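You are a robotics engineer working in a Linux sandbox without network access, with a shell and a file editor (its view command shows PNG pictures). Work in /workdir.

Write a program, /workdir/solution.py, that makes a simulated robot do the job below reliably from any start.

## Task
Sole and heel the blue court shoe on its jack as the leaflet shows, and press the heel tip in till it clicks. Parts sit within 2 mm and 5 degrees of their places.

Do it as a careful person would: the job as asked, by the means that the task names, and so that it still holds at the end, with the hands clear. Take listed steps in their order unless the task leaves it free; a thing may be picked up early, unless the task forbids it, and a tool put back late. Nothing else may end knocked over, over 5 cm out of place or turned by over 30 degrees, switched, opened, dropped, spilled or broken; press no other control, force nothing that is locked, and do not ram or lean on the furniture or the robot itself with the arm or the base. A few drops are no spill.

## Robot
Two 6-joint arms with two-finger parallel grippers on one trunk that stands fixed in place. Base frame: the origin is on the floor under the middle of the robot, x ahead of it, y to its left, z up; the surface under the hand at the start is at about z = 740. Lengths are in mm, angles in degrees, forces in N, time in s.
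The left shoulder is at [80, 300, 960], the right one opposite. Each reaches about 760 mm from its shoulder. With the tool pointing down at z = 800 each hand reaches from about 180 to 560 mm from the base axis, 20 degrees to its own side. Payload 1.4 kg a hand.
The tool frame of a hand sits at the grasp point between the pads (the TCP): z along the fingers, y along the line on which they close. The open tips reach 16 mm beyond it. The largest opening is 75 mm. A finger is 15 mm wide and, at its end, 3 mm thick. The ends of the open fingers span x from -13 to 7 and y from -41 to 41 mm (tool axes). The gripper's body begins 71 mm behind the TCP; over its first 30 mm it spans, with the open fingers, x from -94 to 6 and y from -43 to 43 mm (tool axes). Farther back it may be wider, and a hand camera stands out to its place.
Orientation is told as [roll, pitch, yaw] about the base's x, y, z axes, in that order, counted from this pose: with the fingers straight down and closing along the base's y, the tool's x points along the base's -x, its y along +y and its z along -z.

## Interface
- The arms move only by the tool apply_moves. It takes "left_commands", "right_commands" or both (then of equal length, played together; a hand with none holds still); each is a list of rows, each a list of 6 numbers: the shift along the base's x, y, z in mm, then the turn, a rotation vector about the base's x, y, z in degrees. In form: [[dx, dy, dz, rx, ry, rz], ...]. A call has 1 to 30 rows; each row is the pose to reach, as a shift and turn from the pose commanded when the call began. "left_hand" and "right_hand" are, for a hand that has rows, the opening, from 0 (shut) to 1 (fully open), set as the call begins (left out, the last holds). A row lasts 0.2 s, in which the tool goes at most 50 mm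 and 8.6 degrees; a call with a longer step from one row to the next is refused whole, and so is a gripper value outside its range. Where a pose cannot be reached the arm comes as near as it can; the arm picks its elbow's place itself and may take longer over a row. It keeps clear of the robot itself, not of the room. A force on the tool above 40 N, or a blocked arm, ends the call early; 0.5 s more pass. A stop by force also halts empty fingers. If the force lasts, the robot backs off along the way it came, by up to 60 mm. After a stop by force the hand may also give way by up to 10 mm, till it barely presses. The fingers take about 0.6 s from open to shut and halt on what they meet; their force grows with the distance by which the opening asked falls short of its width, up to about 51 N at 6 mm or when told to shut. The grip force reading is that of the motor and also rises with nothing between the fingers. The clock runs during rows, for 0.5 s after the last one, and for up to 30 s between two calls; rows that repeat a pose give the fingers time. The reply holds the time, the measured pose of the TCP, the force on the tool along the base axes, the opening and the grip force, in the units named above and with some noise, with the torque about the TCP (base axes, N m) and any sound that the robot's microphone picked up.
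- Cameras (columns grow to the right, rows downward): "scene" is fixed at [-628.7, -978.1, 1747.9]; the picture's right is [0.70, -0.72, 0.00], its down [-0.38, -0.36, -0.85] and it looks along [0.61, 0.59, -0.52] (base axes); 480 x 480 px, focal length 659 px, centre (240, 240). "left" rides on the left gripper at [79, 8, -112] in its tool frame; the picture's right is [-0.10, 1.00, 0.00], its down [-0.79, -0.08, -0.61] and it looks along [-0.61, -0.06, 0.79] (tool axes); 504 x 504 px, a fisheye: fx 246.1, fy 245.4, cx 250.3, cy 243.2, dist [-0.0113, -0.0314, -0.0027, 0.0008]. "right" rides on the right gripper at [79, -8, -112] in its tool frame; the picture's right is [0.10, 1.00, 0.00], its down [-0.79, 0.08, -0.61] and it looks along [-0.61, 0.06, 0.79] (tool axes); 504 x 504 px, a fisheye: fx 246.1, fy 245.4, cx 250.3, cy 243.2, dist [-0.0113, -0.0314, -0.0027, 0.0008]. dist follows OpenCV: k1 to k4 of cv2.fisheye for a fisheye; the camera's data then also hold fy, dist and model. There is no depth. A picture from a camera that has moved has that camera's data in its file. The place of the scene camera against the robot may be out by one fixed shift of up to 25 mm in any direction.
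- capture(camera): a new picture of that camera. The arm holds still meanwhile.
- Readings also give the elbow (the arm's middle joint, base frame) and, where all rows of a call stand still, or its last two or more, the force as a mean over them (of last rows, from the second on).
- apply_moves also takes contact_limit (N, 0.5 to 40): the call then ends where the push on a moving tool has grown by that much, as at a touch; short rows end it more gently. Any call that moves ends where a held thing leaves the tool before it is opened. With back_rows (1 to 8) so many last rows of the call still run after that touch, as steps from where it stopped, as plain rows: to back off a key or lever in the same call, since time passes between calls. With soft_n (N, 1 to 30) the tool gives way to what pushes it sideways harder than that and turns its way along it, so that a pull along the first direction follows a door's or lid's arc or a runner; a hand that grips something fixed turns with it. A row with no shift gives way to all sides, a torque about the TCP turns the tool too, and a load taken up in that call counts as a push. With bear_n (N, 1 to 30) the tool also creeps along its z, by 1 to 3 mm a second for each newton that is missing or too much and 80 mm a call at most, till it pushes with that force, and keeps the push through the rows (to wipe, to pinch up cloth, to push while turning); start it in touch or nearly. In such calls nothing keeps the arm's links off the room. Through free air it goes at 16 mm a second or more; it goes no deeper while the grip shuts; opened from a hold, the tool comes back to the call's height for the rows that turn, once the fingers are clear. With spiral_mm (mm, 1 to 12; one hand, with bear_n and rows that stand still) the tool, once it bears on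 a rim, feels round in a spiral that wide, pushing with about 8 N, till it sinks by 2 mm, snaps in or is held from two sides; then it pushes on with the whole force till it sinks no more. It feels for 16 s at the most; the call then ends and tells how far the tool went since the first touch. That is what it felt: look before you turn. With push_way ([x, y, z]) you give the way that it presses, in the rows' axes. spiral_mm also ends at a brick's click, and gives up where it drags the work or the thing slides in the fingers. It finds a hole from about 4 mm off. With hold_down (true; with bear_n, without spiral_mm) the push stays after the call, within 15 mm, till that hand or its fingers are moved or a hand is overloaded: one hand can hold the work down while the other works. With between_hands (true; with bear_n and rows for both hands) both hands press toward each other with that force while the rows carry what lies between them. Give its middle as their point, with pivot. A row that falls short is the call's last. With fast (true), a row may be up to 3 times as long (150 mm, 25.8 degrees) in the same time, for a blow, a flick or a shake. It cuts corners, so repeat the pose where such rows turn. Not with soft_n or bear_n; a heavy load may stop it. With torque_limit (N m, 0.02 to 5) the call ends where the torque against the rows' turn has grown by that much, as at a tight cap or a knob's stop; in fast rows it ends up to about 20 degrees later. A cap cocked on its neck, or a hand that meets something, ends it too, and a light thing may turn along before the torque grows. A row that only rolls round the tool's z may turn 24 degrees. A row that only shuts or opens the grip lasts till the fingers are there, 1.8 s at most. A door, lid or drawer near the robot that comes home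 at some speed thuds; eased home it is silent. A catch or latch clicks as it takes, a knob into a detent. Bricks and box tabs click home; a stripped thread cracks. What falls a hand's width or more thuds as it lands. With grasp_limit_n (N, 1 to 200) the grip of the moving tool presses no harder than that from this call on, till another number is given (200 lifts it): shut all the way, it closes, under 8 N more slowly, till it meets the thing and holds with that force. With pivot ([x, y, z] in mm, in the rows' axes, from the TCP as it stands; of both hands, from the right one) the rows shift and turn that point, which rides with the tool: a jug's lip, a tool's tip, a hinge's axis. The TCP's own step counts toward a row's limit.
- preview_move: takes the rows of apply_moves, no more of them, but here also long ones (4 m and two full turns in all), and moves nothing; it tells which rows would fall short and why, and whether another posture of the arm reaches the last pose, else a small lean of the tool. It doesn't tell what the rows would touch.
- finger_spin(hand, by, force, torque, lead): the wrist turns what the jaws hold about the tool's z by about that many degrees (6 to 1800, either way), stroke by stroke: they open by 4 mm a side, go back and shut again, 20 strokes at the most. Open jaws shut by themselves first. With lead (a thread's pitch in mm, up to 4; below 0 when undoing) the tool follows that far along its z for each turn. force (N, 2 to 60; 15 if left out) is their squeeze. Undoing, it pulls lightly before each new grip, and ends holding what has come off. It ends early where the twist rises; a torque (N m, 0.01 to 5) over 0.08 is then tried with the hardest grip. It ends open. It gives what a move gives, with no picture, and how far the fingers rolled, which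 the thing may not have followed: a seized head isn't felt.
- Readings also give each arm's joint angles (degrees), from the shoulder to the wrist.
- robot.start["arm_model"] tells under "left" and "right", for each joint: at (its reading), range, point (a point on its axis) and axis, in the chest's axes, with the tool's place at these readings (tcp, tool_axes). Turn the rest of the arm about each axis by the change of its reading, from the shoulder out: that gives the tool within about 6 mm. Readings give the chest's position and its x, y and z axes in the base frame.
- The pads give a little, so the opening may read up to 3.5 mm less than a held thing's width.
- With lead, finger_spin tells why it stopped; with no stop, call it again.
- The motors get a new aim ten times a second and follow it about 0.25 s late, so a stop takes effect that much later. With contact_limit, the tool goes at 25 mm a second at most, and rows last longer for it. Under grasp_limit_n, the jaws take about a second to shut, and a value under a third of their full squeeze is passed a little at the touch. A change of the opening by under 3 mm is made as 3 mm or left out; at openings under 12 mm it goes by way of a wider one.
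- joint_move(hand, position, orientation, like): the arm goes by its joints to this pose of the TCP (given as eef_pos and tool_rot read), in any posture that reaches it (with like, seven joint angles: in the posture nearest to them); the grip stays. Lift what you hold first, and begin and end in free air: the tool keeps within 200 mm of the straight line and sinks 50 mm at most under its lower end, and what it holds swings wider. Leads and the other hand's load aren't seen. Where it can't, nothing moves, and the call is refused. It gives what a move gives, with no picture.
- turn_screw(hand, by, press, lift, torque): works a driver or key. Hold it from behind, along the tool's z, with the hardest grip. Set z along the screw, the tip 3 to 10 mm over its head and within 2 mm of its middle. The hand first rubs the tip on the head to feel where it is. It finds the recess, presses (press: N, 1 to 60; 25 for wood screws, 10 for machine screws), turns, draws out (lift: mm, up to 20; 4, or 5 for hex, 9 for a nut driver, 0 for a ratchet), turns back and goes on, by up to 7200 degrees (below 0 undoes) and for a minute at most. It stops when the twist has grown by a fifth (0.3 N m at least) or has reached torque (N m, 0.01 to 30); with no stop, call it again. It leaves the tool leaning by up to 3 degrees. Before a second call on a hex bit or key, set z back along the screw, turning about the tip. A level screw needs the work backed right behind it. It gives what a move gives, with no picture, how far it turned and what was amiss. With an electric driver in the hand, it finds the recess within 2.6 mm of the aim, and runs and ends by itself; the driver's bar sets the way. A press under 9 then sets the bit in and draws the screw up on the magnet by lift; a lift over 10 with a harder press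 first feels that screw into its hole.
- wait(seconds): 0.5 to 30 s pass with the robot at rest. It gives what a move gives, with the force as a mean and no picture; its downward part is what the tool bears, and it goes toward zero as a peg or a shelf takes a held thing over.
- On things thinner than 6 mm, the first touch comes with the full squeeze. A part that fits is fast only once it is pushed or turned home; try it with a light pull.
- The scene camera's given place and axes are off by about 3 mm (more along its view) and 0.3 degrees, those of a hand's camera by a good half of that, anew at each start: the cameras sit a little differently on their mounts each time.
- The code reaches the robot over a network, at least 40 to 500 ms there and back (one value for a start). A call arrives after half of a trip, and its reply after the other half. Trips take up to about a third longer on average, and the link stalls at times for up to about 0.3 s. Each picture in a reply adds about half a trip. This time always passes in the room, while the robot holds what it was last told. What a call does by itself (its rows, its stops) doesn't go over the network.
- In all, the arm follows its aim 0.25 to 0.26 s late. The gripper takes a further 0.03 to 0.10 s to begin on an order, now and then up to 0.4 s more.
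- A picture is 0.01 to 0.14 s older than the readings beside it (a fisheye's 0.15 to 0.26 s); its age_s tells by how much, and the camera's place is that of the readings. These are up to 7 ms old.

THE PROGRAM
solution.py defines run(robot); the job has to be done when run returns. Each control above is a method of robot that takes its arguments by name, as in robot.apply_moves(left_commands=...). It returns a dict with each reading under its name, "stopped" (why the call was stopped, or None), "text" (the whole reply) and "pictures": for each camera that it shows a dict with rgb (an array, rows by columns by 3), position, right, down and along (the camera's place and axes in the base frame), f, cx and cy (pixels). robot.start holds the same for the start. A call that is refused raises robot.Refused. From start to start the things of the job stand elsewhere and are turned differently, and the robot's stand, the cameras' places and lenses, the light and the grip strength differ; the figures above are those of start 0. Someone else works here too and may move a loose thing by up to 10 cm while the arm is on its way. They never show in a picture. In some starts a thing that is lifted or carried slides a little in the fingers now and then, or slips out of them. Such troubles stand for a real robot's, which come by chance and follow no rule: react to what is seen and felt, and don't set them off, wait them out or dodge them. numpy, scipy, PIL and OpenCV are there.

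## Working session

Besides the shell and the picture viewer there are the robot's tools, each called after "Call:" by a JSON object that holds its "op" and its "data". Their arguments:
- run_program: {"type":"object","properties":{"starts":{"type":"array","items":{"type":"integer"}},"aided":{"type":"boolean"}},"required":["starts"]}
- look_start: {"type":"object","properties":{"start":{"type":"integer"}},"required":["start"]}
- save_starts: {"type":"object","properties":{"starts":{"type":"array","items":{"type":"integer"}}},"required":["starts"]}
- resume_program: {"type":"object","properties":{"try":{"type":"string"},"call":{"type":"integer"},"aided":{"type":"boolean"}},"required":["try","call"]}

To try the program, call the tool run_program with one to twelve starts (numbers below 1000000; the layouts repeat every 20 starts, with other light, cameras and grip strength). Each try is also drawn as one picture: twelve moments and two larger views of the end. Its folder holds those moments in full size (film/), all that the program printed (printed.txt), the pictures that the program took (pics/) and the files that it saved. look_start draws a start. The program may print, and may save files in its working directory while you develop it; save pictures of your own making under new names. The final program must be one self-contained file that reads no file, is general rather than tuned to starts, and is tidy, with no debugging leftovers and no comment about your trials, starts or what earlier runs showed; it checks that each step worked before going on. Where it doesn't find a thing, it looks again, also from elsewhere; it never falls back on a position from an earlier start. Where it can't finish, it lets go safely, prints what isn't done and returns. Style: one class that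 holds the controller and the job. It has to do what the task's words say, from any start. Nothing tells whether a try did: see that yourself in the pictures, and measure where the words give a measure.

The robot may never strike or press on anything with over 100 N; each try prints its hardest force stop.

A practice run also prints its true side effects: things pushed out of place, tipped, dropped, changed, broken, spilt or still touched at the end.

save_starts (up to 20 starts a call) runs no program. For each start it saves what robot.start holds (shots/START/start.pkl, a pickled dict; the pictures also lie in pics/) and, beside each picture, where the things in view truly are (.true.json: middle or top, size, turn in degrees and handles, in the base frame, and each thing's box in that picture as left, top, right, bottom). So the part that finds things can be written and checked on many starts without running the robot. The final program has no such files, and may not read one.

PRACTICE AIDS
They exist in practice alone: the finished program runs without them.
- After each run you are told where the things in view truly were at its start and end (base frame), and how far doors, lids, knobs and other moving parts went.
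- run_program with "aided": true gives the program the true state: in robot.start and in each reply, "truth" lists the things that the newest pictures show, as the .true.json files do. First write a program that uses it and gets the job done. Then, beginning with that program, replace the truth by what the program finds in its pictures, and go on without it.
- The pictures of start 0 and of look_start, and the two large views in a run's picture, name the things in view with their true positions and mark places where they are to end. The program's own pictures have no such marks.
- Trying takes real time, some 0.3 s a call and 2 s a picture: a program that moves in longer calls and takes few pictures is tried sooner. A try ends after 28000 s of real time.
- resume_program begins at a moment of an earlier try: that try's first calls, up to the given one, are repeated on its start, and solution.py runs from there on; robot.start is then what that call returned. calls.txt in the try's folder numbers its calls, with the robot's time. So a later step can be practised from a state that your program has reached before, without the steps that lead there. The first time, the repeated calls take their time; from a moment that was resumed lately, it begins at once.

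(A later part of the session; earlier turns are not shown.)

View /workdir/runs/002_start1/pics/000_scene.png

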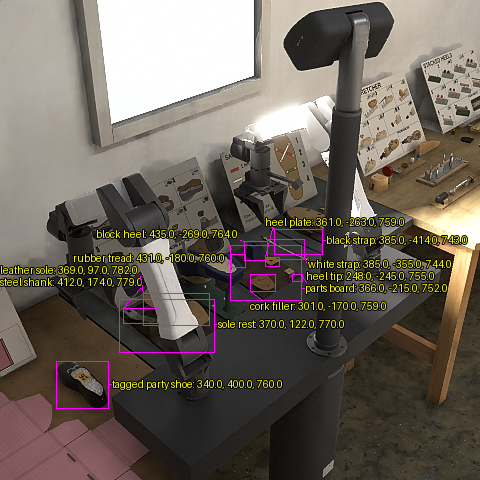

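```bash
cd /workdir; cat > /tmp/tab.py <<'E'
import json,pickle
for s in range(20):
    d=pickle.load(open(f'shots/{s}/start.pkl','rb'))
    print('==',s,d['left_eef_pos'],d['right_eef_pos'],d['pictures']['scene']['position'],d['pictures']['scene']['f'],d['pictures']['left']['f'],d['pictures']['left']['cx'],d['pictures']['left']['cy'],d['chest position'])
    t=json.load(open(f'shots/{s}/pics/000_scene.true.json'))['things']
    for x in sorted(t,key=lambda x:x['name']):
        if 'strap' in x['name']: continue
        print('   ',x['name'],x.get('centre'),x.get('size'),x.get('yaw'),x.get('tilt'),x.get('foot_top_z'),{k:v for k,v in x.items() if k not in('name','centre','size','yaw','tilt','foot_top_z','box')})
E
python3 /tmp/tab.py; python3 -c "
import cv2,scipy,numpy,PIL;print(cv2.__version__,scipy.__version__,numpy.__version__,PIL.__version__)"; python3 -c "import matplotlib"; python3 -c "import skimage"; python3 -c "import torch"; which gcc g++
```

```text
== 0 [399.5, 300.9, 885.2] [395.3, -299.4, 884.5] [-628.7 -978.1 1747.9] 659.4 246.1 250.3 243.2 [0.1, 0.3, 959.7]
    block heel [493.0, -225.0, 764.0] [56.0, 56.0, 32.0] -177.0 0 [748.0, 780.0] {}
    cork filler [347.0, -144.0, 759.0] [69.0, 58.0, 2.0] -177.0 0 [758.0, 760.0] {}
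    heel plate [419.0, -228.0, 759.0] [35.0, 36.0, 3.0] -177.0 0 [758.0, 761.0] {}
    heel tip [321.0, -311.0, 750.0] [35.0, 35.0, 20.0] -155.0 180 [740.0, 760.0] {}
    leather sole [415.0, 94.0, 782.0] [237.0, 84.0, 44.0] 178.0 0 [760.0, 804.0] {}
    parts board [417.0, -180.0, 752.0] [156.0, 240.0, 24.0] -87.0 0 [740.0, 764.0] {}
    rubber tread [477.0, -137.0, 760.0] [73.0, 59.0, 4.0] -177.0 0 [758.0, 761.0] {}
    sole rest [416.0, 120.0, 770.0] [240.0, 140.0, 60.0] 178.0 0 [740.0, 800.0] {}
    steel shank [457.0, 172.0, 779.0] [131.0, 25.0, 39.0] 178.0 0 [760.0, 799.0] {}
    tagged party shoe [390.0, 400.0, 760.0] [167.0, 60.0, 40.0] -2.0 0 [740.0, 780.0] {}
== 1 [397.1, 299.7, 885.3] [398.3, -302.7, 884.7] [-689.4  934.9 1842.1] 659.4 246.1 250.3 243.2 [-0.1, 0.2, 960.0]
    block heel [435.0, -269.0, 764.0] [56.0, 56.0, 32.0] 175.0 0 [748.0, 780.0] {}
    cork filler [301.0, -170.0, 759.0] [69.0, 58.0, 2.0] 175.0 0 [758.0, 760.0] {}
    heel plate [361.0, -263.0, 759.0] [35.0, 36.0, 3.0] 175.0 0 [758.0, 761.0] {}
    heel tip [248.0, -245.0, 755.0] [35.0, 35.0, 20.0] -47.0 59 [729.0, 780.0] {}
    leather sole [369.0, 97.0, 782.0] [237.0, 84.0, 44.0] 177.0 0 [760.0, 804.0] {}
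    parts board [366.0, -215.0, 752.0] [156.0, 240.0, 24.0] -95.0 0 [740.0, 764.0] {}
    rubber tread [431.0, -180.0, 760.0] [73.0, 59.0, 4.0] 175.0 0 [758.0, 761.0] {}
    sole rest [370.0, 122.0, 770.0] [240.0, 140.0, 60.0] 177.0 0 [740.0, 800.0] {}
    steel shank [412.0, 174.0, 779.0] [131.0, 25.0, 39.0] 177.0 0 [760.0, 799.0] {}
    tagged party shoe [340.0, 400.0, 760.0] [167.0, 60.0, 40.0] -2.0 0 [740.0, 780.0] {}
== 2 [398.4, 300.4, 885.4] [397.8, -299.7, 884.2] [  26.2 -261.5 2070.7] 659.4 246.1 250.3 243.2 [0.1, 0.3, 959.9]
    block heel [571.0, -199.0, 756.0] [56.0, 56.0, 32.0] 7.0 0 [740.0, 772.0] {}
    cork filler [389.0, -41.0, 759.0] [69.0, 58.0, 2.0] 179.0 0 [758.0, 760.0] {}
    cork sandal sole [485.0, -419.0, 760.0] [246.0, 90.0, 24.0] 0.0 0 [748.0, 772.0] {}
    heel plate [455.0, -129.0, 759.0] [35.0, 36.0, 3.0] 179.0 0 [758.0, 761.0] {}
    heel tip [326.0, -113.0, 748.0] [35.0, 35.0, 20.0] 78.0 44 [725.0, 770.0] {}
    leather sole [464.0, 224.0, 782.0] [237.0, 84.0, 44.0] -177.0 0 [760.0, 804.0] {}
    rubber tread [519.0, -42.0, 760.0] [73.0, 59.0, 4.0] 179.0 0 [758.0, 761.0] {}
    sole rest [463.0, 250.0, 770.0] [240.0, 140.0, 60.0] -177.0 0 [740.0, 800.0] {}
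    steel shank [500.0, 305.0, 779.0] [131.0, 25.0, 39.0] -177.0 0 [760.0, 799.0] {}
    tagged party shoe [440.0, 500.0, 760.0] [167.0, 60.0, 40.0] -2.0 0 [740.0, 780.0] {}
== 3 [398.7, 299.7, 884.5] [394.2, -302.5, 884.4] [ -92.5  350.6 1631.1] 616.3 246.1 250.3 243.2 [-0.2, -0.1, 960.0]
    block heel [483.0, -356.0, 756.0] [56.0, 56.0, 32.0] -128.0 0 [740.0, 772.0] {}
    cork filler [341.0, -178.0, 759.0] [69.0, 58.0, 2.0] 177.0 0 [758.0, 760.0] {}
    heel plate [404.0, -269.0, 759.0] [35.0, 36.0, 3.0] 177.0 0 [758.0, 761.0] {}
    heel tip [350.0, -267.0, 757.0] [35.0, 35.0, 20.0] 152.0 35 [734.0, 780.0] {}
    leather sole [411.0, 52.0, 782.0] [237.0, 84.0, 44.0] -176.0 0 [760.0, 804.0] {}
    parts board [407.0, -221.0, 752.0] [156.0, 240.0, 24.0] -93.0 0 [740.0, 764.0] {}
    pink shoe box right back ear [297.0, 449.0, 741.0] None None None None {'handles': [[293.0, 423.0, 741.0]], 'moves': 'turns', 'axis': [-1.0, 0.0, 0.0], 'pivot': [299.0, 480.0, 741.0], 'now': 0.0, 'shut_open': [90.0, 0.0]}
    pink shoe box right lid wing [399.0, 464.0, 741.0] None None None None {'handles': [[414.0, 442.0, 741.0]], 'moves': 'turns', 'axis': [-1.0, 0.0, 0.0], 'pivot': [395.0, 488.0, 741.0], 'now': 0.0, 'shut_open': [90.0, 0.0]}
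    rubber tread [471.0, -185.0, 760.0] [73.0, 59.0, 4.0] 177.0 0 [758.0, 761.0] {}
    steel shank [444.0, 133.0, 779.0] [131.0, 25.0, 39.0] -176.0 0 [760.0, 799.0] {}
    tagged party shoe [390.0, 350.0, 760.0] [167.0, 60.0, 40.0] -2.0 0 [740.0, 780.0] {}
    unsoled court shoe [425.0, -79.0, 830.0] [237.0, 83.0, 132.0] -180.0 0 [764.0, 896.0] {}
== 4 [396.3, 299.6, 886.2] [396.8, -300.0, 884.2] [-147.4  760.1 2220.2] 659.4 246.1 250.3 243.2 [-0.1, 0.0, 959.9]
    block heel [399.0, -215.0, 756.0] [56.0, 56.0, 32.0] -2.0 0 [740.0, 772.0] {}
    cork filler [454.0, -49.0, 759.0] [69.0, 58.0, 2.0] -179.0 0 [758.0, 760.0] {}
    cork sandal sole [535.0, -419.0, 760.0] [246.0, 90.0, 24.0] 0.0 0 [748.0, 772.0] {}
    heel plate [523.0, -136.0, 759.0] [35.0, 36.0, 3.0] -179.0 0 [758.0, 761.0] {}
    heel tip [557.0, -231.0, 748.0] [35.0, 35.0, 20.0] -108.0 34 [730.0, 767.0] {}
    leather sole [504.0, 215.0, 782.0] [237.0, 84.0, 44.0] -179.0 0 [760.0, 804.0] {}
    rubber tread [584.0, -47.0, 760.0] [73.0, 59.0, 4.0] -179.0 0 [758.0, 761.0] {}
    sole rest [504.0, 240.0, 770.0] [240.0, 140.0, 60.0] -179.0 0 [740.0, 800.0] {}
    steel shank [542.0, 294.0, 779.0] [131.0, 25.0, 39.0] -179.0 0 [760.0, 799.0] {}
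    tagged party shoe [490.0, 500.0, 760.0] [167.0, 60.0, 40.0] -2.0 0 [740.0, 780.0] {}
    unsoled court shoe [525.0, 71.0, 830.0] [237.0, 83.0, 132.0] -180.0 0 [764.0, 896.0] {}
== 5 [397.2, 297.6, 885.2] [397.4, -300.1, 884.4] [  58.4  140.  1749.1] 659.4 246.1 250.3 243.2 [-0.1, 0.1, 959.8]
    block heel [437.0, -231.0, 764.0] [56.0, 56.0, 32.0] 179.0 0 [748.0, 780.0] {}
    cork filler [297.0, -139.0, 759.0] [69.0, 58.0, 2.0] 179.0 0 [758.0, 760.0] {}
    heel plate [362.0, -229.0, 759.0] [35.0, 36.0, 3.0] 179.0 0 [758.0, 761.0] {}
    heel tip [255.0, -231.0, 756.0] [35.0, 35.0, 20.0] 87.0 34 [738.0, 775.0] {}
    leather sole [365.0, 101.0, 782.0] [237.0, 84.0, 44.0] 175.0 0 [760.0, 804.0] {}
    parts board [364.0, -181.0, 752.0] [156.0, 240.0, 24.0] -91.0 0 [740.0, 764.0] {}
    rubber tread [427.0, -142.0, 760.0] [73.0, 59.0, 4.0] 179.0 0 [758.0, 761.0] {}
    sole rest [367.0, 127.0, 770.0] [240.0, 140.0, 60.0] 175.0 0 [740.0, 800.0] {}
    steel shank [411.0, 176.0, 779.0] [131.0, 25.0, 39.0] 175.0 0 [760.0, 799.0] {}
    tagged party shoe [340.0, 400.0, 760.0] [167.0, 60.0, 40.0] -2.0 0 [740.0, 780.0] {}
== 6 [397.4, 300.5, 885.6] [398.1, -299.6, 884.3] [ -74.9  759.4 2208.6] 659.4 246.1 250.3 243.2 [0.1, -0.1, 959.9]
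    block heel [463.0, -206.0, 756.0] [56.0, 56.0, 32.0] 54.0 0 [740.0, 772.0] {}
    cork filler [452.0, -28.0, 759.0] [69.0, 58.0, 2.0] 176.0 0 [758.0, 760.0] {}
    cork sandal sole [535.0, -419.0, 760.0] [246.0, 90.0, 24.0] 0.0 0 [748.0, 772.0] {}
    heel plate [513.0, -120.0, 759.0] [35.0, 36.0, 3.0] 176.0 0 [758.0, 761.0] {}
    heel tip [560.0, -213.0, 748.0] [35.0, 35.0, 20.0] 70.0 34 [730.0, 767.0] {}
    leather sole [520.0, 192.0, 782.0] [237.0, 84.0, 44.0] -176.0 0 [760.0, 804.0] {}
    rubber tread [582.0, -36.0, 760.0] [73.0, 59.0, 4.0] 176.0 0 [758.0, 761.0] {}
    sole rest [518.0, 217.0, 770.0] [240.0, 140.0, 60.0] -176.0 0 [740.0, 800.0] {}
    steel shank [553.0, 273.0, 779.0] [131.0, 25.0, 39.0] -176.0 0 [760.0, 799.0] {}
    tagged party shoe [490.0, 500.0, 760.0] [167.0, 60.0, 40.0] -2.0 0 [740.0, 780.0] {}
    unsoled court shoe [525.0, 71.0, 830.0] [237.0, 83.0, 132.0] -180.0 0 [764.0, 896.0] {}
== 7 [397.0, 302.7, 885.4] [398.0, -299.5, 884.5] [  53.   353.2 1675.2] 640.2 246.1 250.3 243.2 [0.1, 0.2, 959.8]
    block heel [554.0, -312.0, 756.0] [56.0, 56.0, 32.0] 166.0 0 [740.0, 772.0] {}
    cork filler [407.0, -148.0, 759.0] [69.0, 58.0, 2.0] -180.0 0 [758.0, 760.0] {}
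    heel plate [474.0, -236.0, 759.0] [35.0, 36.0, 3.0] -180.0 0 [758.0, 761.0] {}
    heel tip [560.0, -247.0, 756.0] [35.0, 35.0, 20.0] -175.0 34 [738.0, 775.0] {}
    leather sole [463.0, 116.0, 782.0] [237.0, 84.0, 44.0] 177.0 0 [760.0, 804.0] {}
    parts board [475.0, -188.0, 752.0] [156.0, 240.0, 24.0] -90.0 0 [740.0, 764.0] {}
    pink shoe box right inner wall [248.0, 426.0, 741.0] None None None None {'handles': [[248.0, 403.0, 741.0]], 'moves': 'turns', 'axis': [-1.0, 0.0, 0.0], 'pivot': [248.0, 457.0, 741.0], 'now': 0.0, 'shut_open': [90.0, 0.0]}
    rubber tread [537.0, -148.0, 760.0] [73.0, 59.0, 4.0] -180.0 0 [758.0, 761.0] {}
    sole rest [464.0, 141.0, 770.0] [240.0, 140.0, 60.0] 177.0 0 [740.0, 800.0] {}
    steel shank [507.0, 192.0, 779.0] [131.0, 25.0, 39.0] 177.0 0 [760.0, 799.0] {}
    tagged party shoe [440.0, 400.0, 760.0] [167.0, 60.0, 40.0] -2.0 0 [740.0, 780.0] {}
== 8 [394.8, 296.9, 890.5] [398.0, -298.6, 884.6] [  34.4  -10.2 1469.7] 225.5 246.1 250.3 243.2 [-0.1, -0.1, 960.0]
    block heel [448.0, -319.0, 756.0] [56.0, 56.0, 32.0] 97.0 0 [740.0, 772.0] {}
    cork filler [357.0, -148.0, 759.0] [69.0, 58.0, 2.0] 180.0 0 [758.0, 760.0] {}
    heel plate [424.0, -236.0, 759.0] [35.0, 36.0, 3.0] 180.0 0 [758.0, 761.0] {}
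    heel tip [362.0, -310.0, 750.0] [35.0, 35.0, 20.0] 6.0 180 [740.0, 760.0] {}
    leather sole [410.0, 111.0, 782.0] [237.0, 84.0, 44.0] -179.0 0 [760.0, 804.0] {}
    parts board [425.0, -188.0, 752.0] [156.0, 240.0, 24.0] -90.0 0 [740.0, 764.0] {}
    rubber tread [487.0, -148.0, 760.0] [73.0, 59.0, 4.0] 180.0 0 [758.0, 761.0] {}
    sole rest [410.0, 136.0, 770.0] [240.0, 140.0, 60.0] -179.0 0 [740.0, 800.0] {}
    steel shank [448.0, 190.0, 779.0] [131.0, 25.0, 39.0] -179.0 0 [760.0, 799.0] {}
    tagged party shoe [390.0, 400.0, 760.0] [167.0, 60.0, 40.0] -2.0 0 [740.0, 780.0] {}
== 9 [396.9, 300.4, 884.9] [397.0, -299.8, 884.1] [ -32.8 -327.3 1646.2] 625.3 246.1 250.3 243.2 [-0.1, 0.0, 959.9]
    block heel [367.0, -151.0, 756.0] [56.0, 56.0, 32.0] -99.0 0 [740.0, 772.0] {}
    cork filler [357.0, 2.0, 759.0] [69.0, 58.0, 2.0] -180.0 0 [758.0, 760.0] {}
    cork sandal sole [435.0, -369.0, 760.0] [246.0, 90.0, 24.0] 0.0 0 [748.0, 772.0] {}
    heel plate [424.0, -86.0, 759.0] [35.0, 36.0, 3.0] -180.0 0 [758.0, 761.0] {}
    heel tip [325.0, -61.0, 757.0] [35.0, 35.0, 20.0] 8.0 36 [738.0, 775.0] {}
    leather sole [423.0, 244.0, 782.0] [237.0, 84.0, 44.0] -178.0 0 [760.0, 804.0] {}
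    rubber tread [487.0, 2.0, 760.0] [73.0, 59.0, 4.0] -180.0 0 [758.0, 761.0] {}
    sole rest [422.0, 269.0, 770.0] [240.0, 140.0, 60.0] -178.0 0 [740.0, 800.0] {}
    steel shank [459.0, 324.0, 779.0] [131.0, 25.0, 39.0] -178.0 0 [760.0, 799.0] {}
    unsoled court shoe [425.0, 121.0, 830.0] [237.0, 83.0, 132.0] -180.0 0 [764.0, 896.0] {}
== 10 [397.4, 300.0, 885.9] [398.5, -302.8, 884.5] [-581.1 -988.8 1828.9] 659.4 246.1 250.3 243.2 [-0.0, -0.0, 960.2]
    block heel [310.0, -305.0, 756.0] [56.0, 56.0, 32.0] -1.0 0 [740.0, 772.0] {}
    cork filler [307.0, -148.0, 759.0] [69.0, 58.0, 2.0] 180.0 0 [758.0, 760.0] {}
    heel plate [374.0, -236.0, 759.0] [35.0, 36.0, 3.0] 180.0 0 [758.0, 761.0] {}
    heel tip [323.0, -223.0, 757.0] [35.0, 35.0, 20.0] -96.0 35 [738.0, 775.0] {}
    leather sole [366.0, 117.0, 782.0] [237.0, 84.0, 44.0] -175.0 0 [760.0, 804.0] {}
    parts board [375.0, -188.0, 752.0] [156.0, 240.0, 24.0] -90.0 0 [740.0, 764.0] {}
    rubber tread [437.0, -148.0, 760.0] [73.0, 59.0, 4.0] 180.0 0 [758.0, 761.0] {}
    sole rest [363.0, 142.0, 770.0] [240.0, 140.0, 60.0] -175.0 0 [740.0, 800.0] {}
    steel shank [397.0, 199.0, 779.0] [131.0, 25.0, 39.0] -175.0 0 [760.0, 799.0] {}
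    tagged party shoe [340.0, 400.0, 760.0] [167.0, 60.0, 40.0] -2.0 0 [740.0, 780.0] {}
== 11 [396.4, 299.6, 886.3] [398.2, -302.7, 884.5] [ 185.5 -187.5 1739.1] 503.4 246.1 250.3 243.2 [-0.1, -0.0, 960.2]
    block heel [534.0, -232.0, 761.0] [56.0, 56.0, 32.0] 143.0 10 [738.0, 783.0] {}
    cork filler [396.0, -93.0, 759.0] [69.0, 58.0, 2.0] 180.0 0 [758.0, 760.0] {}
    cork sandal sole [485.0, -469.0, 760.0] [246.0, 90.0, 24.0] 0.0 0 [748.0, 772.0] {}
    heel plate [462.0, -182.0, 759.0] [35.0, 36.0, 3.0] 180.0 0 [758.0, 761.0] {}
    heel tip [393.0, -228.0, 749.0] [35.0, 35.0, 20.0] 19.0 26 [729.0, 769.0] {}
    leather sole [473.0, 181.0, 782.0] [237.0, 84.0, 44.0] -180.0 0 [760.0, 804.0] {}
    parts board [463.0, -134.0, 752.0] [156.0, 240.0, 24.0] -90.0 0 [740.0, 764.0] {}
    rubber tread [526.0, -94.0, 760.0] [73.0, 59.0, 4.0] 180.0 0 [758.0, 761.0] {}
    sole rest [472.0, 207.0, 770.0] [240.0, 140.0, 60.0] -180.0 0 [740.0, 800.0] {}
    steel shank [512.0, 260.0, 779.0] [131.0, 25.0, 39.0] -180.0 0 [760.0, 799.0] {}
    tagged party shoe [440.0, 450.0, 760.0] [167.0, 60.0, 40.0] -2.0 0 [740.0, 780.0] {}
== 12 [397.6, 301.0, 886.2] [398.2, -299.5, 884.6] [  25.   189.3 1727.6] 544.3 246.1 250.3 243.2 [-0.0, -0.2, 960.0]
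    block heel [447.0, -165.0, 764.0] [56.0, 56.0, 32.0] -177.0 0 [748.0, 780.0] {}
    cork filler [301.0, -84.0, 759.0] [69.0, 58.0, 2.0] -177.0 0 [758.0, 760.0] {}
    cork sandal sole [385.0, -469.0, 760.0] [246.0, 90.0, 24.0] 0.0 0 [748.0, 772.0] {}
    heel plate [373.0, -169.0, 759.0] [35.0, 36.0, 3.0] -177.0 0 [758.0, 761.0] {}
    heel tip [416.0, -281.0, 748.0] [35.0, 35.0, 20.0] 3.0 34 [730.0, 767.0] {}
    leather sole [368.0, 159.0, 782.0] [237.0, 84.0, 44.0] -180.0 0 [760.0, 804.0] {}
    rubber tread [431.0, -78.0, 760.0] [73.0, 59.0, 4.0] -177.0 0 [758.0, 761.0] {}
    sole rest [368.0, 184.0, 770.0] [240.0, 140.0, 60.0] -180.0 0 [740.0, 800.0] {}
    steel shank [408.0, 238.0, 779.0] [131.0, 25.0, 39.0] -180.0 0 [760.0, 799.0] {}
    tagged party shoe [340.0, 450.0, 760.0] [167.0, 60.0, 40.0] -2.0 0 [740.0, 780.0] {}
== 13 [397.9, 299.7, 885.7] [397.7, -302.8, 884.6] [  30.4   -7.4 1465.8] 218.2 246.1 250.3 243.2 [-0.0, -0.0, 960.0]
    block heel [488.0, -251.0, 756.0] [56.0, 56.0, 32.0] 13.0 0 [740.0, 772.0] {}
    cork filler [357.0, -98.0, 759.0] [69.0, 58.0, 2.0] 180.0 0 [758.0, 760.0] {}
    cork sandal sole [435.0, -469.0, 760.0] [246.0, 90.0, 24.0] 0.0 0 [748.0, 772.0] {}
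    heel plate [424.0, -186.0, 759.0] [35.0, 36.0, 3.0] -180.0 0 [758.0, 761.0] {}
    heel tip [345.0, -268.0, 748.0] [35.0, 35.0, 20.0] 11.0 34 [730.0, 767.0] {}
    leather sole [425.0, 145.0, 782.0] [237.0, 84.0, 44.0] 180.0 0 [760.0, 804.0] {}
    rubber tread [487.0, -98.0, 760.0] [73.0, 59.0, 4.0] 180.0 0 [758.0, 761.0] {}
    sole rest [425.0, 170.0, 770.0] [240.0, 140.0, 60.0] -180.0 0 [740.0, 800.0] {}
    steel shank [465.0, 223.0, 779.0] [131.0, 25.0, 39.0] 180.0 0 [760.0, 799.0] {}
    tagged party shoe [390.0, 450.0, 760.0] [167.0, 60.0, 40.0] -2.0 0 [740.0, 780.0] {}
== 14 [397.5, 299.5, 884.6] [397.9, -302.8, 884.1] [ -56.9 -378.3 1548.7] 659.4 246.1 250.3 243.2 [0.0, -0.0, 959.9]
    block heel [435.0, -158.0, 756.0] [56.0, 56.0, 32.0] 84.0 0 [740.0, 772.0] {}
    cork filler [355.0, 21.0, 759.0] [69.0, 58.0, 2.0] 178.0 0 [758.0, 760.0] {}
    cork sandal sole [435.0, -369.0, 760.0] [246.0, 90.0, 24.0] 0.0 0 [748.0, 772.0] {}
    heel plate [419.0, -70.0, 759.0] [35.0, 36.0, 3.0] 178.0 0 [758.0, 761.0] {}
    heel tip [360.0, -107.0, 750.0] [35.0, 35.0, 20.0] 121.0 12 [736.0, 764.0] {}
    leather sole [416.0, 248.0, 782.0] [237.0, 84.0, 44.0] -171.0 0 [760.0, 804.0] {}
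    rubber tread [484.0, 16.0, 760.0] [73.0, 59.0, 4.0] 178.0 0 [758.0, 761.0] {}
    sole rest [412.0, 273.0, 770.0] [240.0, 140.0, 60.0] -171.0 0 [740.0, 800.0] {}
    steel shank [443.0, 331.0, 779.0] [131.0, 25.0, 39.0] -171.0 0 [760.0, 799.0] {}
    unsoled court shoe [425.0, 121.0, 830.0] [237.0, 83.0, 132.0] -180.0 0 [764.0, 896.0] {}
== 15 [391.4, 296.8, 885.8] [397.3, -300.4, 884.2] [ 188.3   48.1 1773.1] 591.7 246.1 250.3 243.2 [0.0, 0.1, 959.8]
    block heel [528.0, -71.0, 764.0] [56.0, 56.0, 32.0] -179.0 0 [748.0, 780.0] {}
    cork filler [384.0, 14.0, 759.0] [69.0, 58.0, 2.0] -179.0 0 [758.0, 760.0] {}
    cork sandal sole [485.0, -369.0, 760.0] [246.0, 90.0, 24.0] 0.0 0 [748.0, 772.0] {}
    heel plate [453.0, -72.0, 759.0] [35.0, 36.0, 3.0] -179.0 0 [758.0, 761.0] {}
    heel tip [462.0, -154.0, 748.0] [35.0, 35.0, 20.0] 99.0 34 [730.0, 767.0] {}
    leather sole [475.0, 245.0, 782.0] [237.0, 84.0, 44.0] 180.0 0 [760.0, 804.0] {}
    rubber tread [514.0, 17.0, 760.0] [73.0, 59.0, 4.0] -179.0 0 [758.0, 761.0] {}
    sole rest [475.0, 270.0, 770.0] [240.0, 140.0, 60.0] -180.0 0 [740.0, 800.0] {}
    steel shank [515.0, 323.0, 779.0] [131.0, 25.0, 39.0] 180.0 0 [760.0, 799.0] {}
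    unsoled court shoe [475.0, 121.0, 830.0] [237.0, 83.0, 132.0] -180.0 0 [764.0, 896.0] {}
== 16 [397.9, 302.8, 885.0] [397.5, -299.8, 884.3] [-279.2 -879.8 2126.5] 659.4 246.1 250.3 243.2 [-0.0, -0.1, 959.9]
    block heel [500.0, -243.0, 760.0] [56.0, 56.0, 32.0] 137.0 9 [738.0, 782.0] {}
    cork filler [357.0, -98.0, 759.0] [69.0, 58.0, 2.0] -180.0 0 [758.0, 760.0] {}
    heel plate [424.0, -186.0, 759.0] [35.0, 36.0, 3.0] -180.0 0 [758.0, 761.0] {}
    heel tip [390.0, -241.0, 748.0] [35.0, 35.0, 20.0] 4.0 34 [730.0, 767.0] {}
    leather sole [412.0, 147.0, 782.0] [237.0, 84.0, 44.0] 178.0 0 [760.0, 804.0] {}
    parts board [425.0, -138.0, 752.0] [156.0, 240.0, 24.0] -90.0 0 [740.0, 764.0] {}
    rubber tread [487.0, -98.0, 760.0] [73.0, 59.0, 4.0] -180.0 0 [758.0, 761.0] {}
    sole rest [413.0, 172.0, 770.0] [240.0, 140.0, 60.0] 178.0 0 [740.0, 800.0] {}
    steel shank [454.0, 225.0, 779.0] [131.0, 25.0, 39.0] 178.0 0 [760.0, 799.0] {}
    tagged party shoe [390.0, 450.0, 760.0] [167.0, 60.0, 40.0] -2.0 0 [740.0, 780.0] {}
== 17 [398.8, 303.1, 885.9] [397.5, -302.1, 884.5] [  16.2   80.2 1749.5] 616.7 246.1 250.3 243.2 [-0.1, -0.0, 959.9]
    block heel [499.0, -186.0, 764.0] [56.0, 56.0, 32.0] 180.0 0 [748.0, 780.0] {}
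    cork filler [357.0, -98.0, 759.0] [69.0, 58.0, 2.0] -180.0 0 [758.0, 760.0] {}
    cork sandal sole [435.0, -469.0, 760.0] [246.0, 90.0, 24.0] 0.0 0 [748.0, 772.0] {}
    heel plate [424.0, -186.0, 759.0] [35.0, 36.0, 3.0] 180.0 0 [758.0, 761.0] {}
    heel tip [532.0, -268.0, 748.0] [35.0, 35.0, 20.0] -42.0 34 [730.0, 767.0] {}
    leather sole [409.0, 157.0, 782.0] [237.0, 84.0, 44.0] 173.0 0 [760.0, 804.0] {}
    rubber tread [487.0, -98.0, 760.0] [73.0, 59.0, 4.0] -180.0 0 [758.0, 761.0] {}
    sole rest [412.0, 182.0, 770.0] [240.0, 140.0, 60.0] 173.0 0 [740.0, 800.0] {}
    steel shank [458.0, 230.0, 779.0] [131.0, 25.0, 39.0] 173.0 0 [760.0, 799.0] {}
    tagged party shoe [390.0, 450.0, 760.0] [167.0, 60.0, 40.0] -2.0 0 [740.0, 780.0] {}
== 18 [397.7, 299.9, 885.9] [399.1, -303.0, 884.9] [  91.1  109.1 2114.2] 659.4 246.1 250.3 243.2 [-0.1, -0.0, 960.1]
    block heel [606.0, -294.0, 756.0] [56.0, 56.0, 32.0] 66.0 0 [740.0, 772.0] {}
    cork filler [448.0, -134.0, 759.0] [69.0, 58.0, 2.0] -178.0 0 [758.0, 760.0] {}
    heel plate [518.0, -220.0, 759.0] [35.0, 36.0, 3.0] -178.0 0 [758.0, 761.0] {}
    heel tip [446.0, -331.0, 748.0] [35.0, 35.0, 20.0] -91.0 34 [730.0, 767.0] {}
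    leather sole [517.0, 120.0, 782.0] [237.0, 84.0, 44.0] -178.0 0 [760.0, 804.0] {}
    parts board [517.0, -172.0, 752.0] [156.0, 240.0, 24.0] -88.0 0 [740.0, 764.0] {}
    pink shoe box right inner wall [298.0, 426.0, 741.0] None None None None {'handles': [[298.0, 403.0, 741.0]], 'moves': 'turns', 'axis': [-1.0, 0.0, 0.0], 'pivot': [298.0, 457.0, 741.0], 'now': 0.0, 'shut_open': [90.0, 0.0]}
    pink shoe box right wall top [298.0, 460.0, 741.0] None None None None {'moves': 'turns', 'axis': [-1.0, 0.0, 0.0], 'pivot': [298.0, 464.0, 741.0], 'now': 0.0, 'shut_open': [90.0, 0.0]}
    rubber tread [578.0, -130.0, 760.0] [73.0, 59.0, 4.0] -178.0 0 [758.0, 761.0] {}
    sole rest [516.0, 145.0, 770.0] [240.0, 140.0, 60.0] -178.0 0 [740.0, 800.0] {}
    steel shank [554.0, 200.0, 779.0] [131.0, 25.0, 39.0] -178.0 0 [760.0, 799.0] {}
    tagged party shoe [490.0, 400.0, 760.0] [167.0, 60.0, 40.0] -2.0 0 [740.0, 780.0] {}
== 19 [397.0, 301.7, 885.3] [398.2, -300.1, 884.6] [ -244.9 -1195.5  1855.4] 659.4 246.1 250.3 243.2 [0.0, -0.1, 960.0]
    block heel [435.0, -226.0, 764.0] [56.0, 56.0, 32.0] 176.0 0 [748.0, 780.0] {}
    cork filler [299.0, -129.0, 759.0] [69.0, 58.0, 2.0] 176.0 0 [758.0, 760.0] {}
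    heel plate [361.0, -221.0, 759.0] [35.0, 36.0, 3.0] 176.0 0 [758.0, 761.0] {}
    heel tip [332.0, -314.0, 748.0] [35.0, 35.0, 20.0] -70.0 34 [730.0, 767.0] {}
    leather sole [359.0, 115.0, 782.0] [237.0, 84.0, 44.0] 176.0 0 [760.0, 804.0] {}
    parts board [365.0, -173.0, 752.0] [156.0, 240.0, 24.0] -94.0 0 [740.0, 764.0] {}
    rubber tread [429.0, -137.0, 760.0] [73.0, 59.0, 4.0] 176.0 0 [758.0, 761.0] {}
    sole rest [361.0, 140.0, 770.0] [240.0, 140.0, 60.0] 176.0 0 [740.0, 800.0] {}
    steel shank [405.0, 190.0, 779.0] [131.0, 25.0, 39.0] 176.0 0 [760.0, 799.0] {}
    tagged party shoe [340.0, 400.0, 760.0] [167.0, 60.0, 40.0] -2.0 0 [740.0, 780.0] {}
4.12.0 1.16.1 2.3.5 12.3.0Traceback (most recent call last):
  File "<string>", line 1, in <module>
    import matplotlib
ModuleNotFoundError: No module named 'matplotlib'
Traceback (most recent call last):
  File "<string>", line 1, in <module>
    import skimage
ModuleNotFoundError: No module named 'skimage'
Traceback (most recent call last):
  File "<string>", line 1, in <module>
    import torch
ModuleNotFoundError: No module named 'torch'
which: no gcc in (/usr/local/sbin:/usr/local/bin:/usr/sbin:/usr/bin:/sbin:/bin)
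which: no g++ in (/usr/local/sbin:/usr/local/bin:/usr/sbin:/usr/bin:/sbin:/bin)
```

```bash
cd /workdir; mkdir -p v; cat > /tmp/m.py <<'E'
from PIL import Image
def mont(files,out,cols,scale=1):
    ims=[Image.open(f).convert('RGB') for f in files]
    ims=[i.resize((int(i.width*scale),int(i.height*scale)),Image.LANCZOS) for i in ims]
    w=max(i.width for i in ims);h=max(i.height for i in ims)
    rows=(len(ims)+cols-1)//cols
    M=Image.new('RGB',(w*cols,h*rows))
    for k,i in enumerate(ims): M.paste(i,((k%cols)*w,(k//cols)*h))
    M.save(out)
if __name__=='__main__':
    mont([f'shots/{s}/pics/000_scene.png' for s in (2,3,5,7,9,11,12,14,15)],'v/a.png',3,1)
    mont([f'shots/{s}/pics/000_scene.png' for s in (9,14)],'v/b.png',2,2)
E
python3 /tmp/m.py; cp /tmp/m.py /workdir/mont.py
```

```text
(no output)
```

View /workdir/v/a.png

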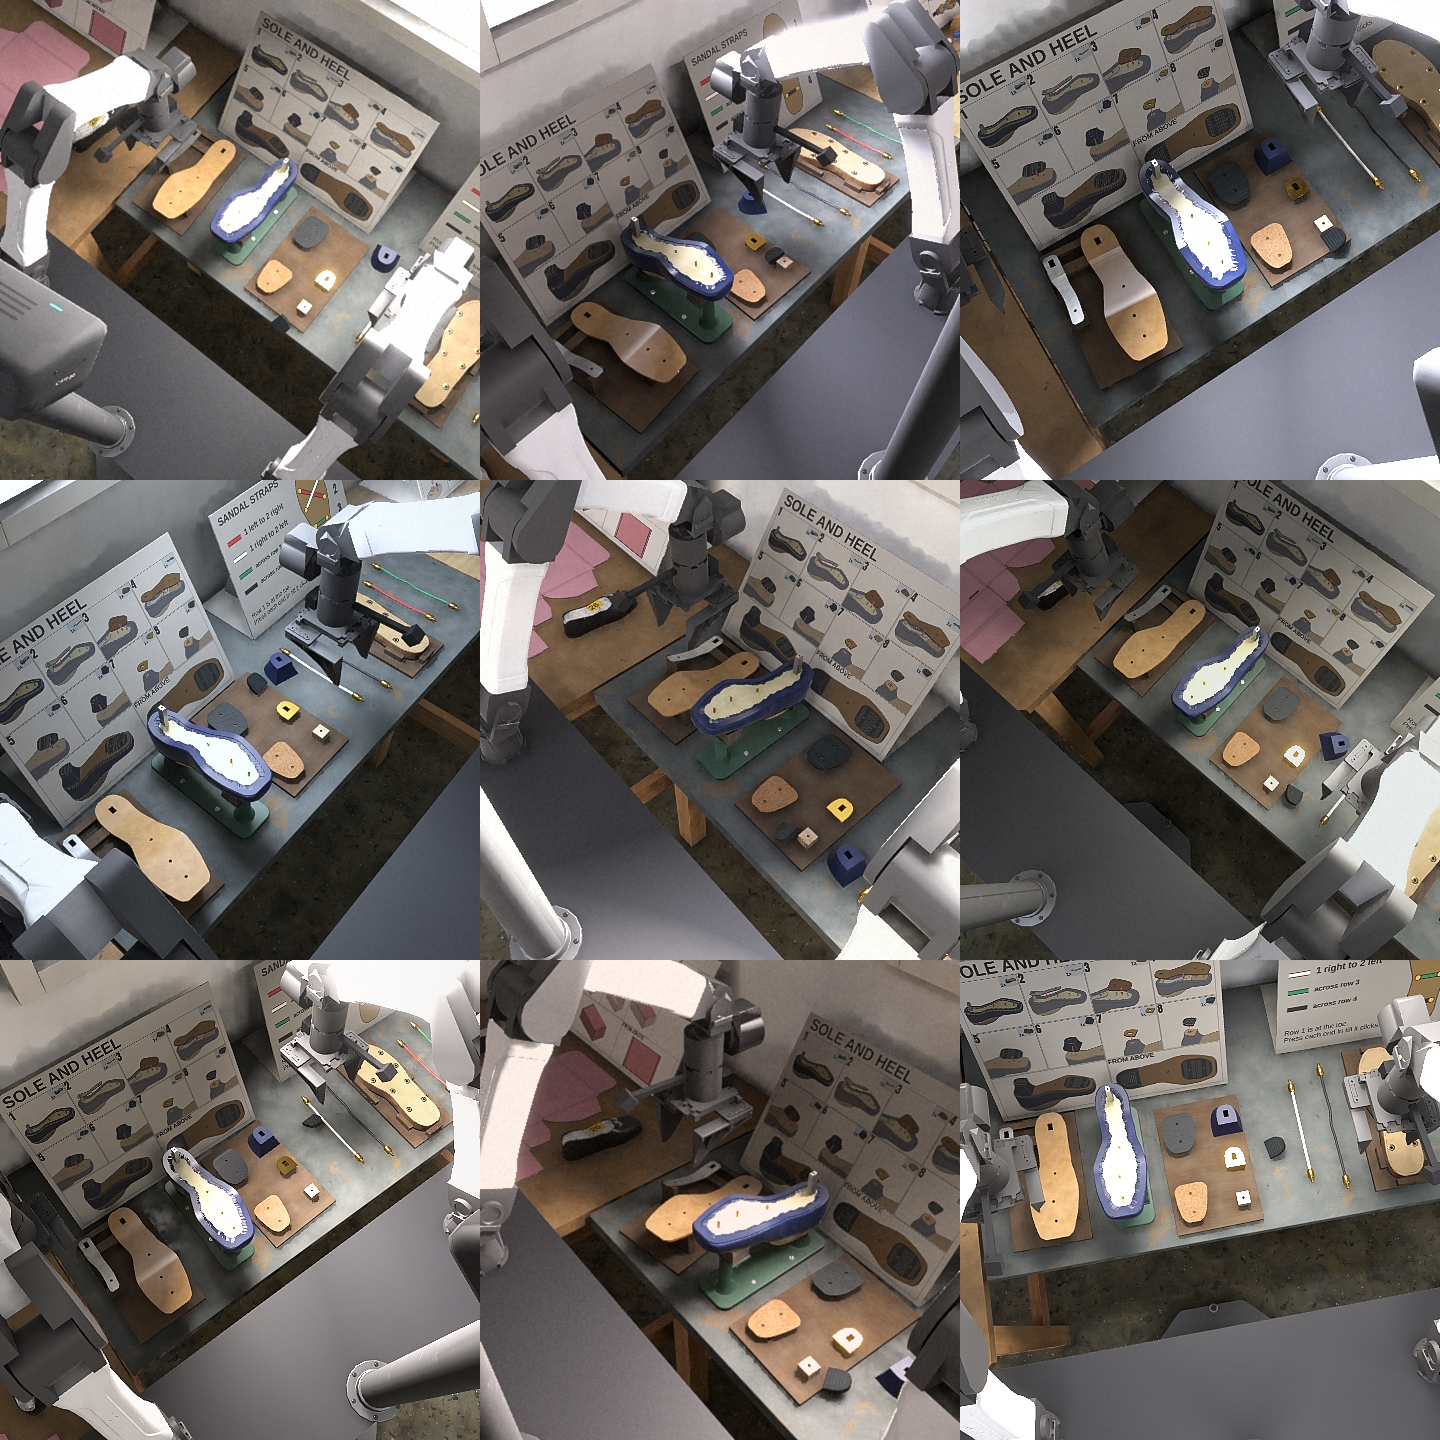

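View /workdir/v/b.png

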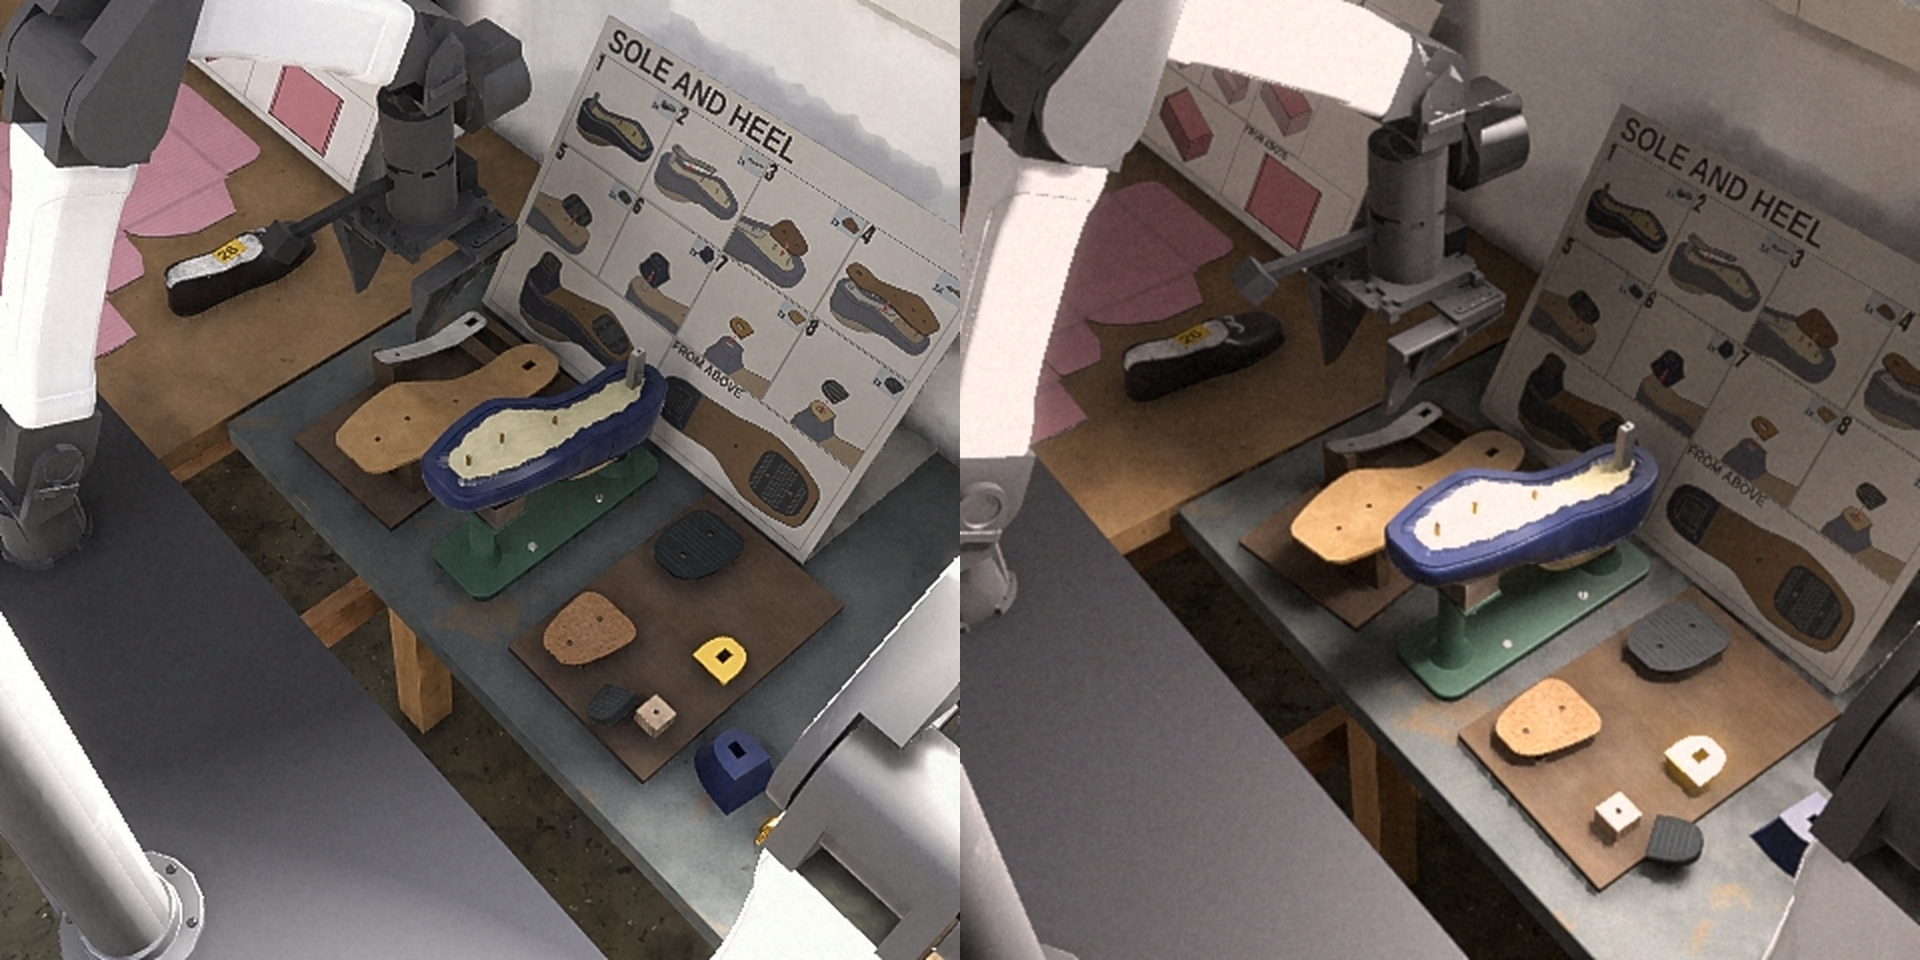

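```bash
cd /workdir; cat > explore_lib.py <<'E'
import numpy as np, pickle, os, sys, time
from scipy.spatial.transform import Rotation as Rot
R0=np.diag([-1.,1,-1])
def rpy(r): return Rot.from_euler('xyz',r,degrees=True).as_matrix()@R0
class X:
    def __init__(s,robot):
        s.r=robot; s.last=robot.start; s.log=[('start',None,robot.start)]
    def call(s,name,**k):
        o=getattr(s.r,name)(**k); s.log.append((name,k,o))
        if 'left_eef_pos' in o: s.last=o
        return o
    def pose(s,h): return np.array(s.last[h+'_eef_pos']),rpy(s.last[h+'_tool_rot'])
    def go(s,h,p,r,step=30,astep=6,hold=1,**k):
        p0,Ra=s.pose(h); Rb=rpy(r) if len(np.shape(r))==1 else r
        d=np.array(p,float)-p0; w=Rot.from_matrix(Rb@Ra.T).as_rotvec(degrees=True)
        n=int(max(1,np.ceil(np.linalg.norm(d)/step),np.ceil(np.linalg.norm(w)/astep)))
        n=min(n,30-hold)
        rows=[list(np.r_[d,w]*(i+1)/n) for i in range(n)]; rows+= [rows[-1]]*hold
        rows=[[float(v) for v in r] for r in rows]
        o=s.call('apply_moves',**{h+'_commands':rows},**k)
        print('go',h,np.round(p,1),r if len(np.shape(r))==1 else '','->',o[h+'_eef_pos'],o[h+'_tool_rot'],o[h+'_wrist_force'],o['stopped'],list(o['pictures']) if o.get('pictures') else None)
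        return o
    def cap(s,c): return s.call('capture',camera=c)
    def save(s,n='log.pkl'): pickle.dump(s.log,open(n,'wb'))
E
cat explore_lib.py > solution.py; cat >> solution.py <<'E'
def run(robot):
    print(os.getcwd(), os.listdir('.'), os.path.exists('/workdir/explore_lib.py'), dir(robot))
    x=X(robot)
    o=x.go('right',[380,-300,980],[0,0,0]); print(o['text']); print(o.keys())
    o=x.go('right',[380,-120,1000],[0,0,0])
    o=x.cap('right'); print(o['text']); print(o.keys())
    x.go('right',[480,-120,1000],[0,-30,0]); x.cap('right')
    x.go('right',[530,-170,980],[0,-40,0]); x.cap('right')
    x.go('right',[530,-20,980],[0,-40,0]); x.cap('right')
    x.go('right',[380,-80,980],[0,20,0]); x.cap('right')
    x.go('right',[380,-220,900],[0,20,0]); x.cap('right')
    x.go('left',[380,300,960],[0,0,0]);
    x.go('left',[380,100,920],[0,20,0]); x.cap('left')
    x.cap('scene')
    x.save()
E
```

```text
(no output)
```

Call:
{"op": "run_program", "data": {"starts": [3], "aided": true}}

```text
start 3: the program ran to its end; ended at 21 s after 17 calls; force stops 0; side effects: none; picture: runs/003_start3/film.png
truly, at the start (base frame, mm): steel shank middle [444.0, 133.0, 779.0], turned -176.0 degrees; leather sole middle [411.0, 52.0, 782.0], turned -176.0 degrees; cork filler middle [341.0, -178.0, 759.0], turned 177.0 degrees; rubber tread middle [471.0, -185.0, 760.0], turned 177.0 degrees; block heel middle [483.0, -356.0, 756.0], turned -128.0 degrees; heel plate middle [404.0, -269.0, 759.0], turned 177.0 degrees; heel tip middle [350.0, -267.0, 757.0], turned 152.0 degrees; tagged party shoe middle [390.0, 350.0, 760.0], turned -2.0 degrees; parts board middle [407.0, -221.0, 752.0], turned -93.0 degrees; white strap end middle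 [347.0, -404.0, 746.0], turned -90.0 degrees; white strap middle [435.0, -405.0, 744.0]; black strap middle [435.0, -464.0, 743.0]; pink shoe box right lid wing middle [399.0, 464.0, 741.0], turned to 0.0 degrees (shut 90.0, open 0.0); black strap end middle [324.0, -464.0, 746.0], turned -90.0 degrees; unsoled court shoe middle [425.0, -79.0, 830.0], turned -180.0 degrees; pink shoe box right back ear middle [297.0, 449.0, 741.0], turned to 0.0 degrees (shut 90.0, open 0.0)
truly, at the end (base frame, mm): steel shank middle [444.0, 133.0, 779.0], turned -176.0 degrees; leather sole middle [411.0, 52.0, 782.0], turned -176.0 degrees; cork filler middle [341.0, -178.0, 759.0], turned 177.0 degrees; rubber tread middle [471.0, -185.0, 760.0], turned 177.0 degrees; block heel middle [483.0, -356.0, 756.0], turned -128.0 degrees; heel plate middle [404.0, -269.0, 759.0], turned 177.0 degrees; heel tip middle [350.0, -267.0, 757.0], turned 152.0 degrees; parts board middle [407.0, -221.0, 752.0], turned -93.0 degrees; unsoled court shoe middle [425.0, -79.0, 830.0], turned -180.0 degrees; sole rest middle [409.0, 77.0, 770.0], turned -176.0 degrees; white strap end middle [347.0, -404.0, 746.0], turned -90.0 degrees; white strap middle [435.0, -405.0, 744.0]; tagged party shoe middle [390.0, 350.0, 760.0], turned -2.0 degrees; white strap end middle [523.0, -404.0, 746.0], turned -90.0 degrees; leaflet middle [646.0, -96.0, 873.0], turned -90.0 degrees; black strap end middle [324.0, -464.0, 746.0], turned -90.0 degrees
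truly, parts that move: pink shoe box right lid wing turns from 90 (shut) to 0 (open) degrees: 0 at the start, 0 to 0 on the way, 0 at the end; pink shoe box right back ear turns from 90 (shut) to 0 (open) degrees: 0 at the start, 0 to 0 on the way, 0 at the end; pink shoe box right inner wall turns from 90 (shut) to 0 (open) degrees: 0 at the start, 0 to 0 on the way, 0 at the end; pink shoe box right wall top turns from 90 (shut) to 0 (open) degrees: 0 at the start, 0 to 0 on the way, 0 at the end; pink shoe box right outer wall turns from 90 (shut) to 0 (open) degrees: 0 at the start, 0 to 0 on the way, 0 at the end
'__getstate__', '__gt__', '__hash__', '__init__', '__init_subclass__', '__le__', '__lt__', '__module__', '__ne__', '__new__', '__reduce__', '__reduce_ex__', '__repr__', '__setattr__', '__sizeof__', '__static_attributes__', '__str__', '__subclasshook__', '__weakref__', '_answer', '_n', 'start']
go right [ 380 -300  980] [0, 0, 0] -> [379.0, -301.4, 973.8] [-0.1, 1.0, -0.1] [0.0, -1.3, -1.2] None None
clock: 1.7
left_eef_pos: [398.8, 299.4, 884.5]
left_tool_rot: [0.6, -0.4, -0.6]
left_wrist_force: [0.2, -0.1, 0.5]
left_ft_torque: [-0.02, 0.02, 0.04]
left_opening: 75.0
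left_finger_force: 0.0
left_joint angles: [0.4, 26.7, 0.0, 93.3, 59.5, 90.6, -0.2]
left_elbow: [199.0, 299.1, 1196.0]
right_eef_pos: [379.0, -301.4, 973.8]
right_tool_rot: [-0.1, 1.0, -0.1]
right_wrist_force: [0.0, -1.3, -1.2]
right_ft_torque: [-0.01, 0.0, -0.02]
right_opening: 75.0
right_finger_force: 0.0
right_joint angles: [-0.2, 21.1, 0.0, 81.1, 78.8, 90.1, -0.1]
right_elbow: [175.0, -299.9, 1206.1]
right joints allow a turn about the tool's z of: [120.0, -120.0]
chest position: [-0.2, -0.1, 960.0]
chest axes: [[1.0, 0.0, 0.0], [0.0, 1.0, 0.0], [0.0, 0.0, 1.0]]
dict_keys(['stopped', 'text', 'clock', 'left_eef_pos', 'left_tool_rot', 'left_wrist_force', 'left_ft_torque', 'left_opening', 'left_finger_force', 'left_joint angles', 'left_elbow', 'right_eef_pos', 'right_tool_rot', 'right_wrist_force', 'right_ft_torque', 'right_opening', 'right_finger_force', 'right_joint angles', 'right_elbow', "right joints allow a turn about the tool's z of", 'chest position', 'chest axes', 'truth', 'pictures'])
go right [ 380 -120 1000] [0, 0, 0] -> [379.0, -128.6, 1005.3] [0.7, -1.2, 0.1] [2.2, -0.1, 0.9] None None
taken
dict_keys(['stopped', 'text', 'taken', 'truth', 'pictures'])
go right [ 480 -120 1000] [0, -30, 0] -> [482.2, -118.6, 994.2] [-0.2, -29.4, -0.4] [1.7, 1.2, 0.7] None None
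go right [ 530 -170  980] [0, -40, 0] -> [530.0, -170.2, 979.7] [-0.8, -40.0, 0.5] [3.6, 1.5, 0.1] None None
go right [530 -20 980] [0, -40, 0] -> [527.7, -21.5, 987.1] [0.8, -40.8, 0.0] [2.0, 1.1, 0.6] None None
go right [380 -80 980] [0, 20, 0] -> [463.8, -46.1, 976.7] [-0.9, -14.7, 0.6] [-0.3, 1.2, 0.5] None None
go right [ 380 -220  900] [0, 20, 0] -> [381.7, -219.6, 902.8] [0.4, 19.0, -0.8] [-3.2, 0.3, -0.5] None None
go left [380 300 960] [0, 0, 0] -> [378.8, 300.2, 954.5] [0.4, 0.6, -0.2] [0.1, -0.5, -0.9] None None
go left [380 100 920] [0, 20, 0] -> [395.8, 152.6, 930.0] [-2.0, 8.6, -0.4] [-4.8, 1.9, -1.6] None None
```

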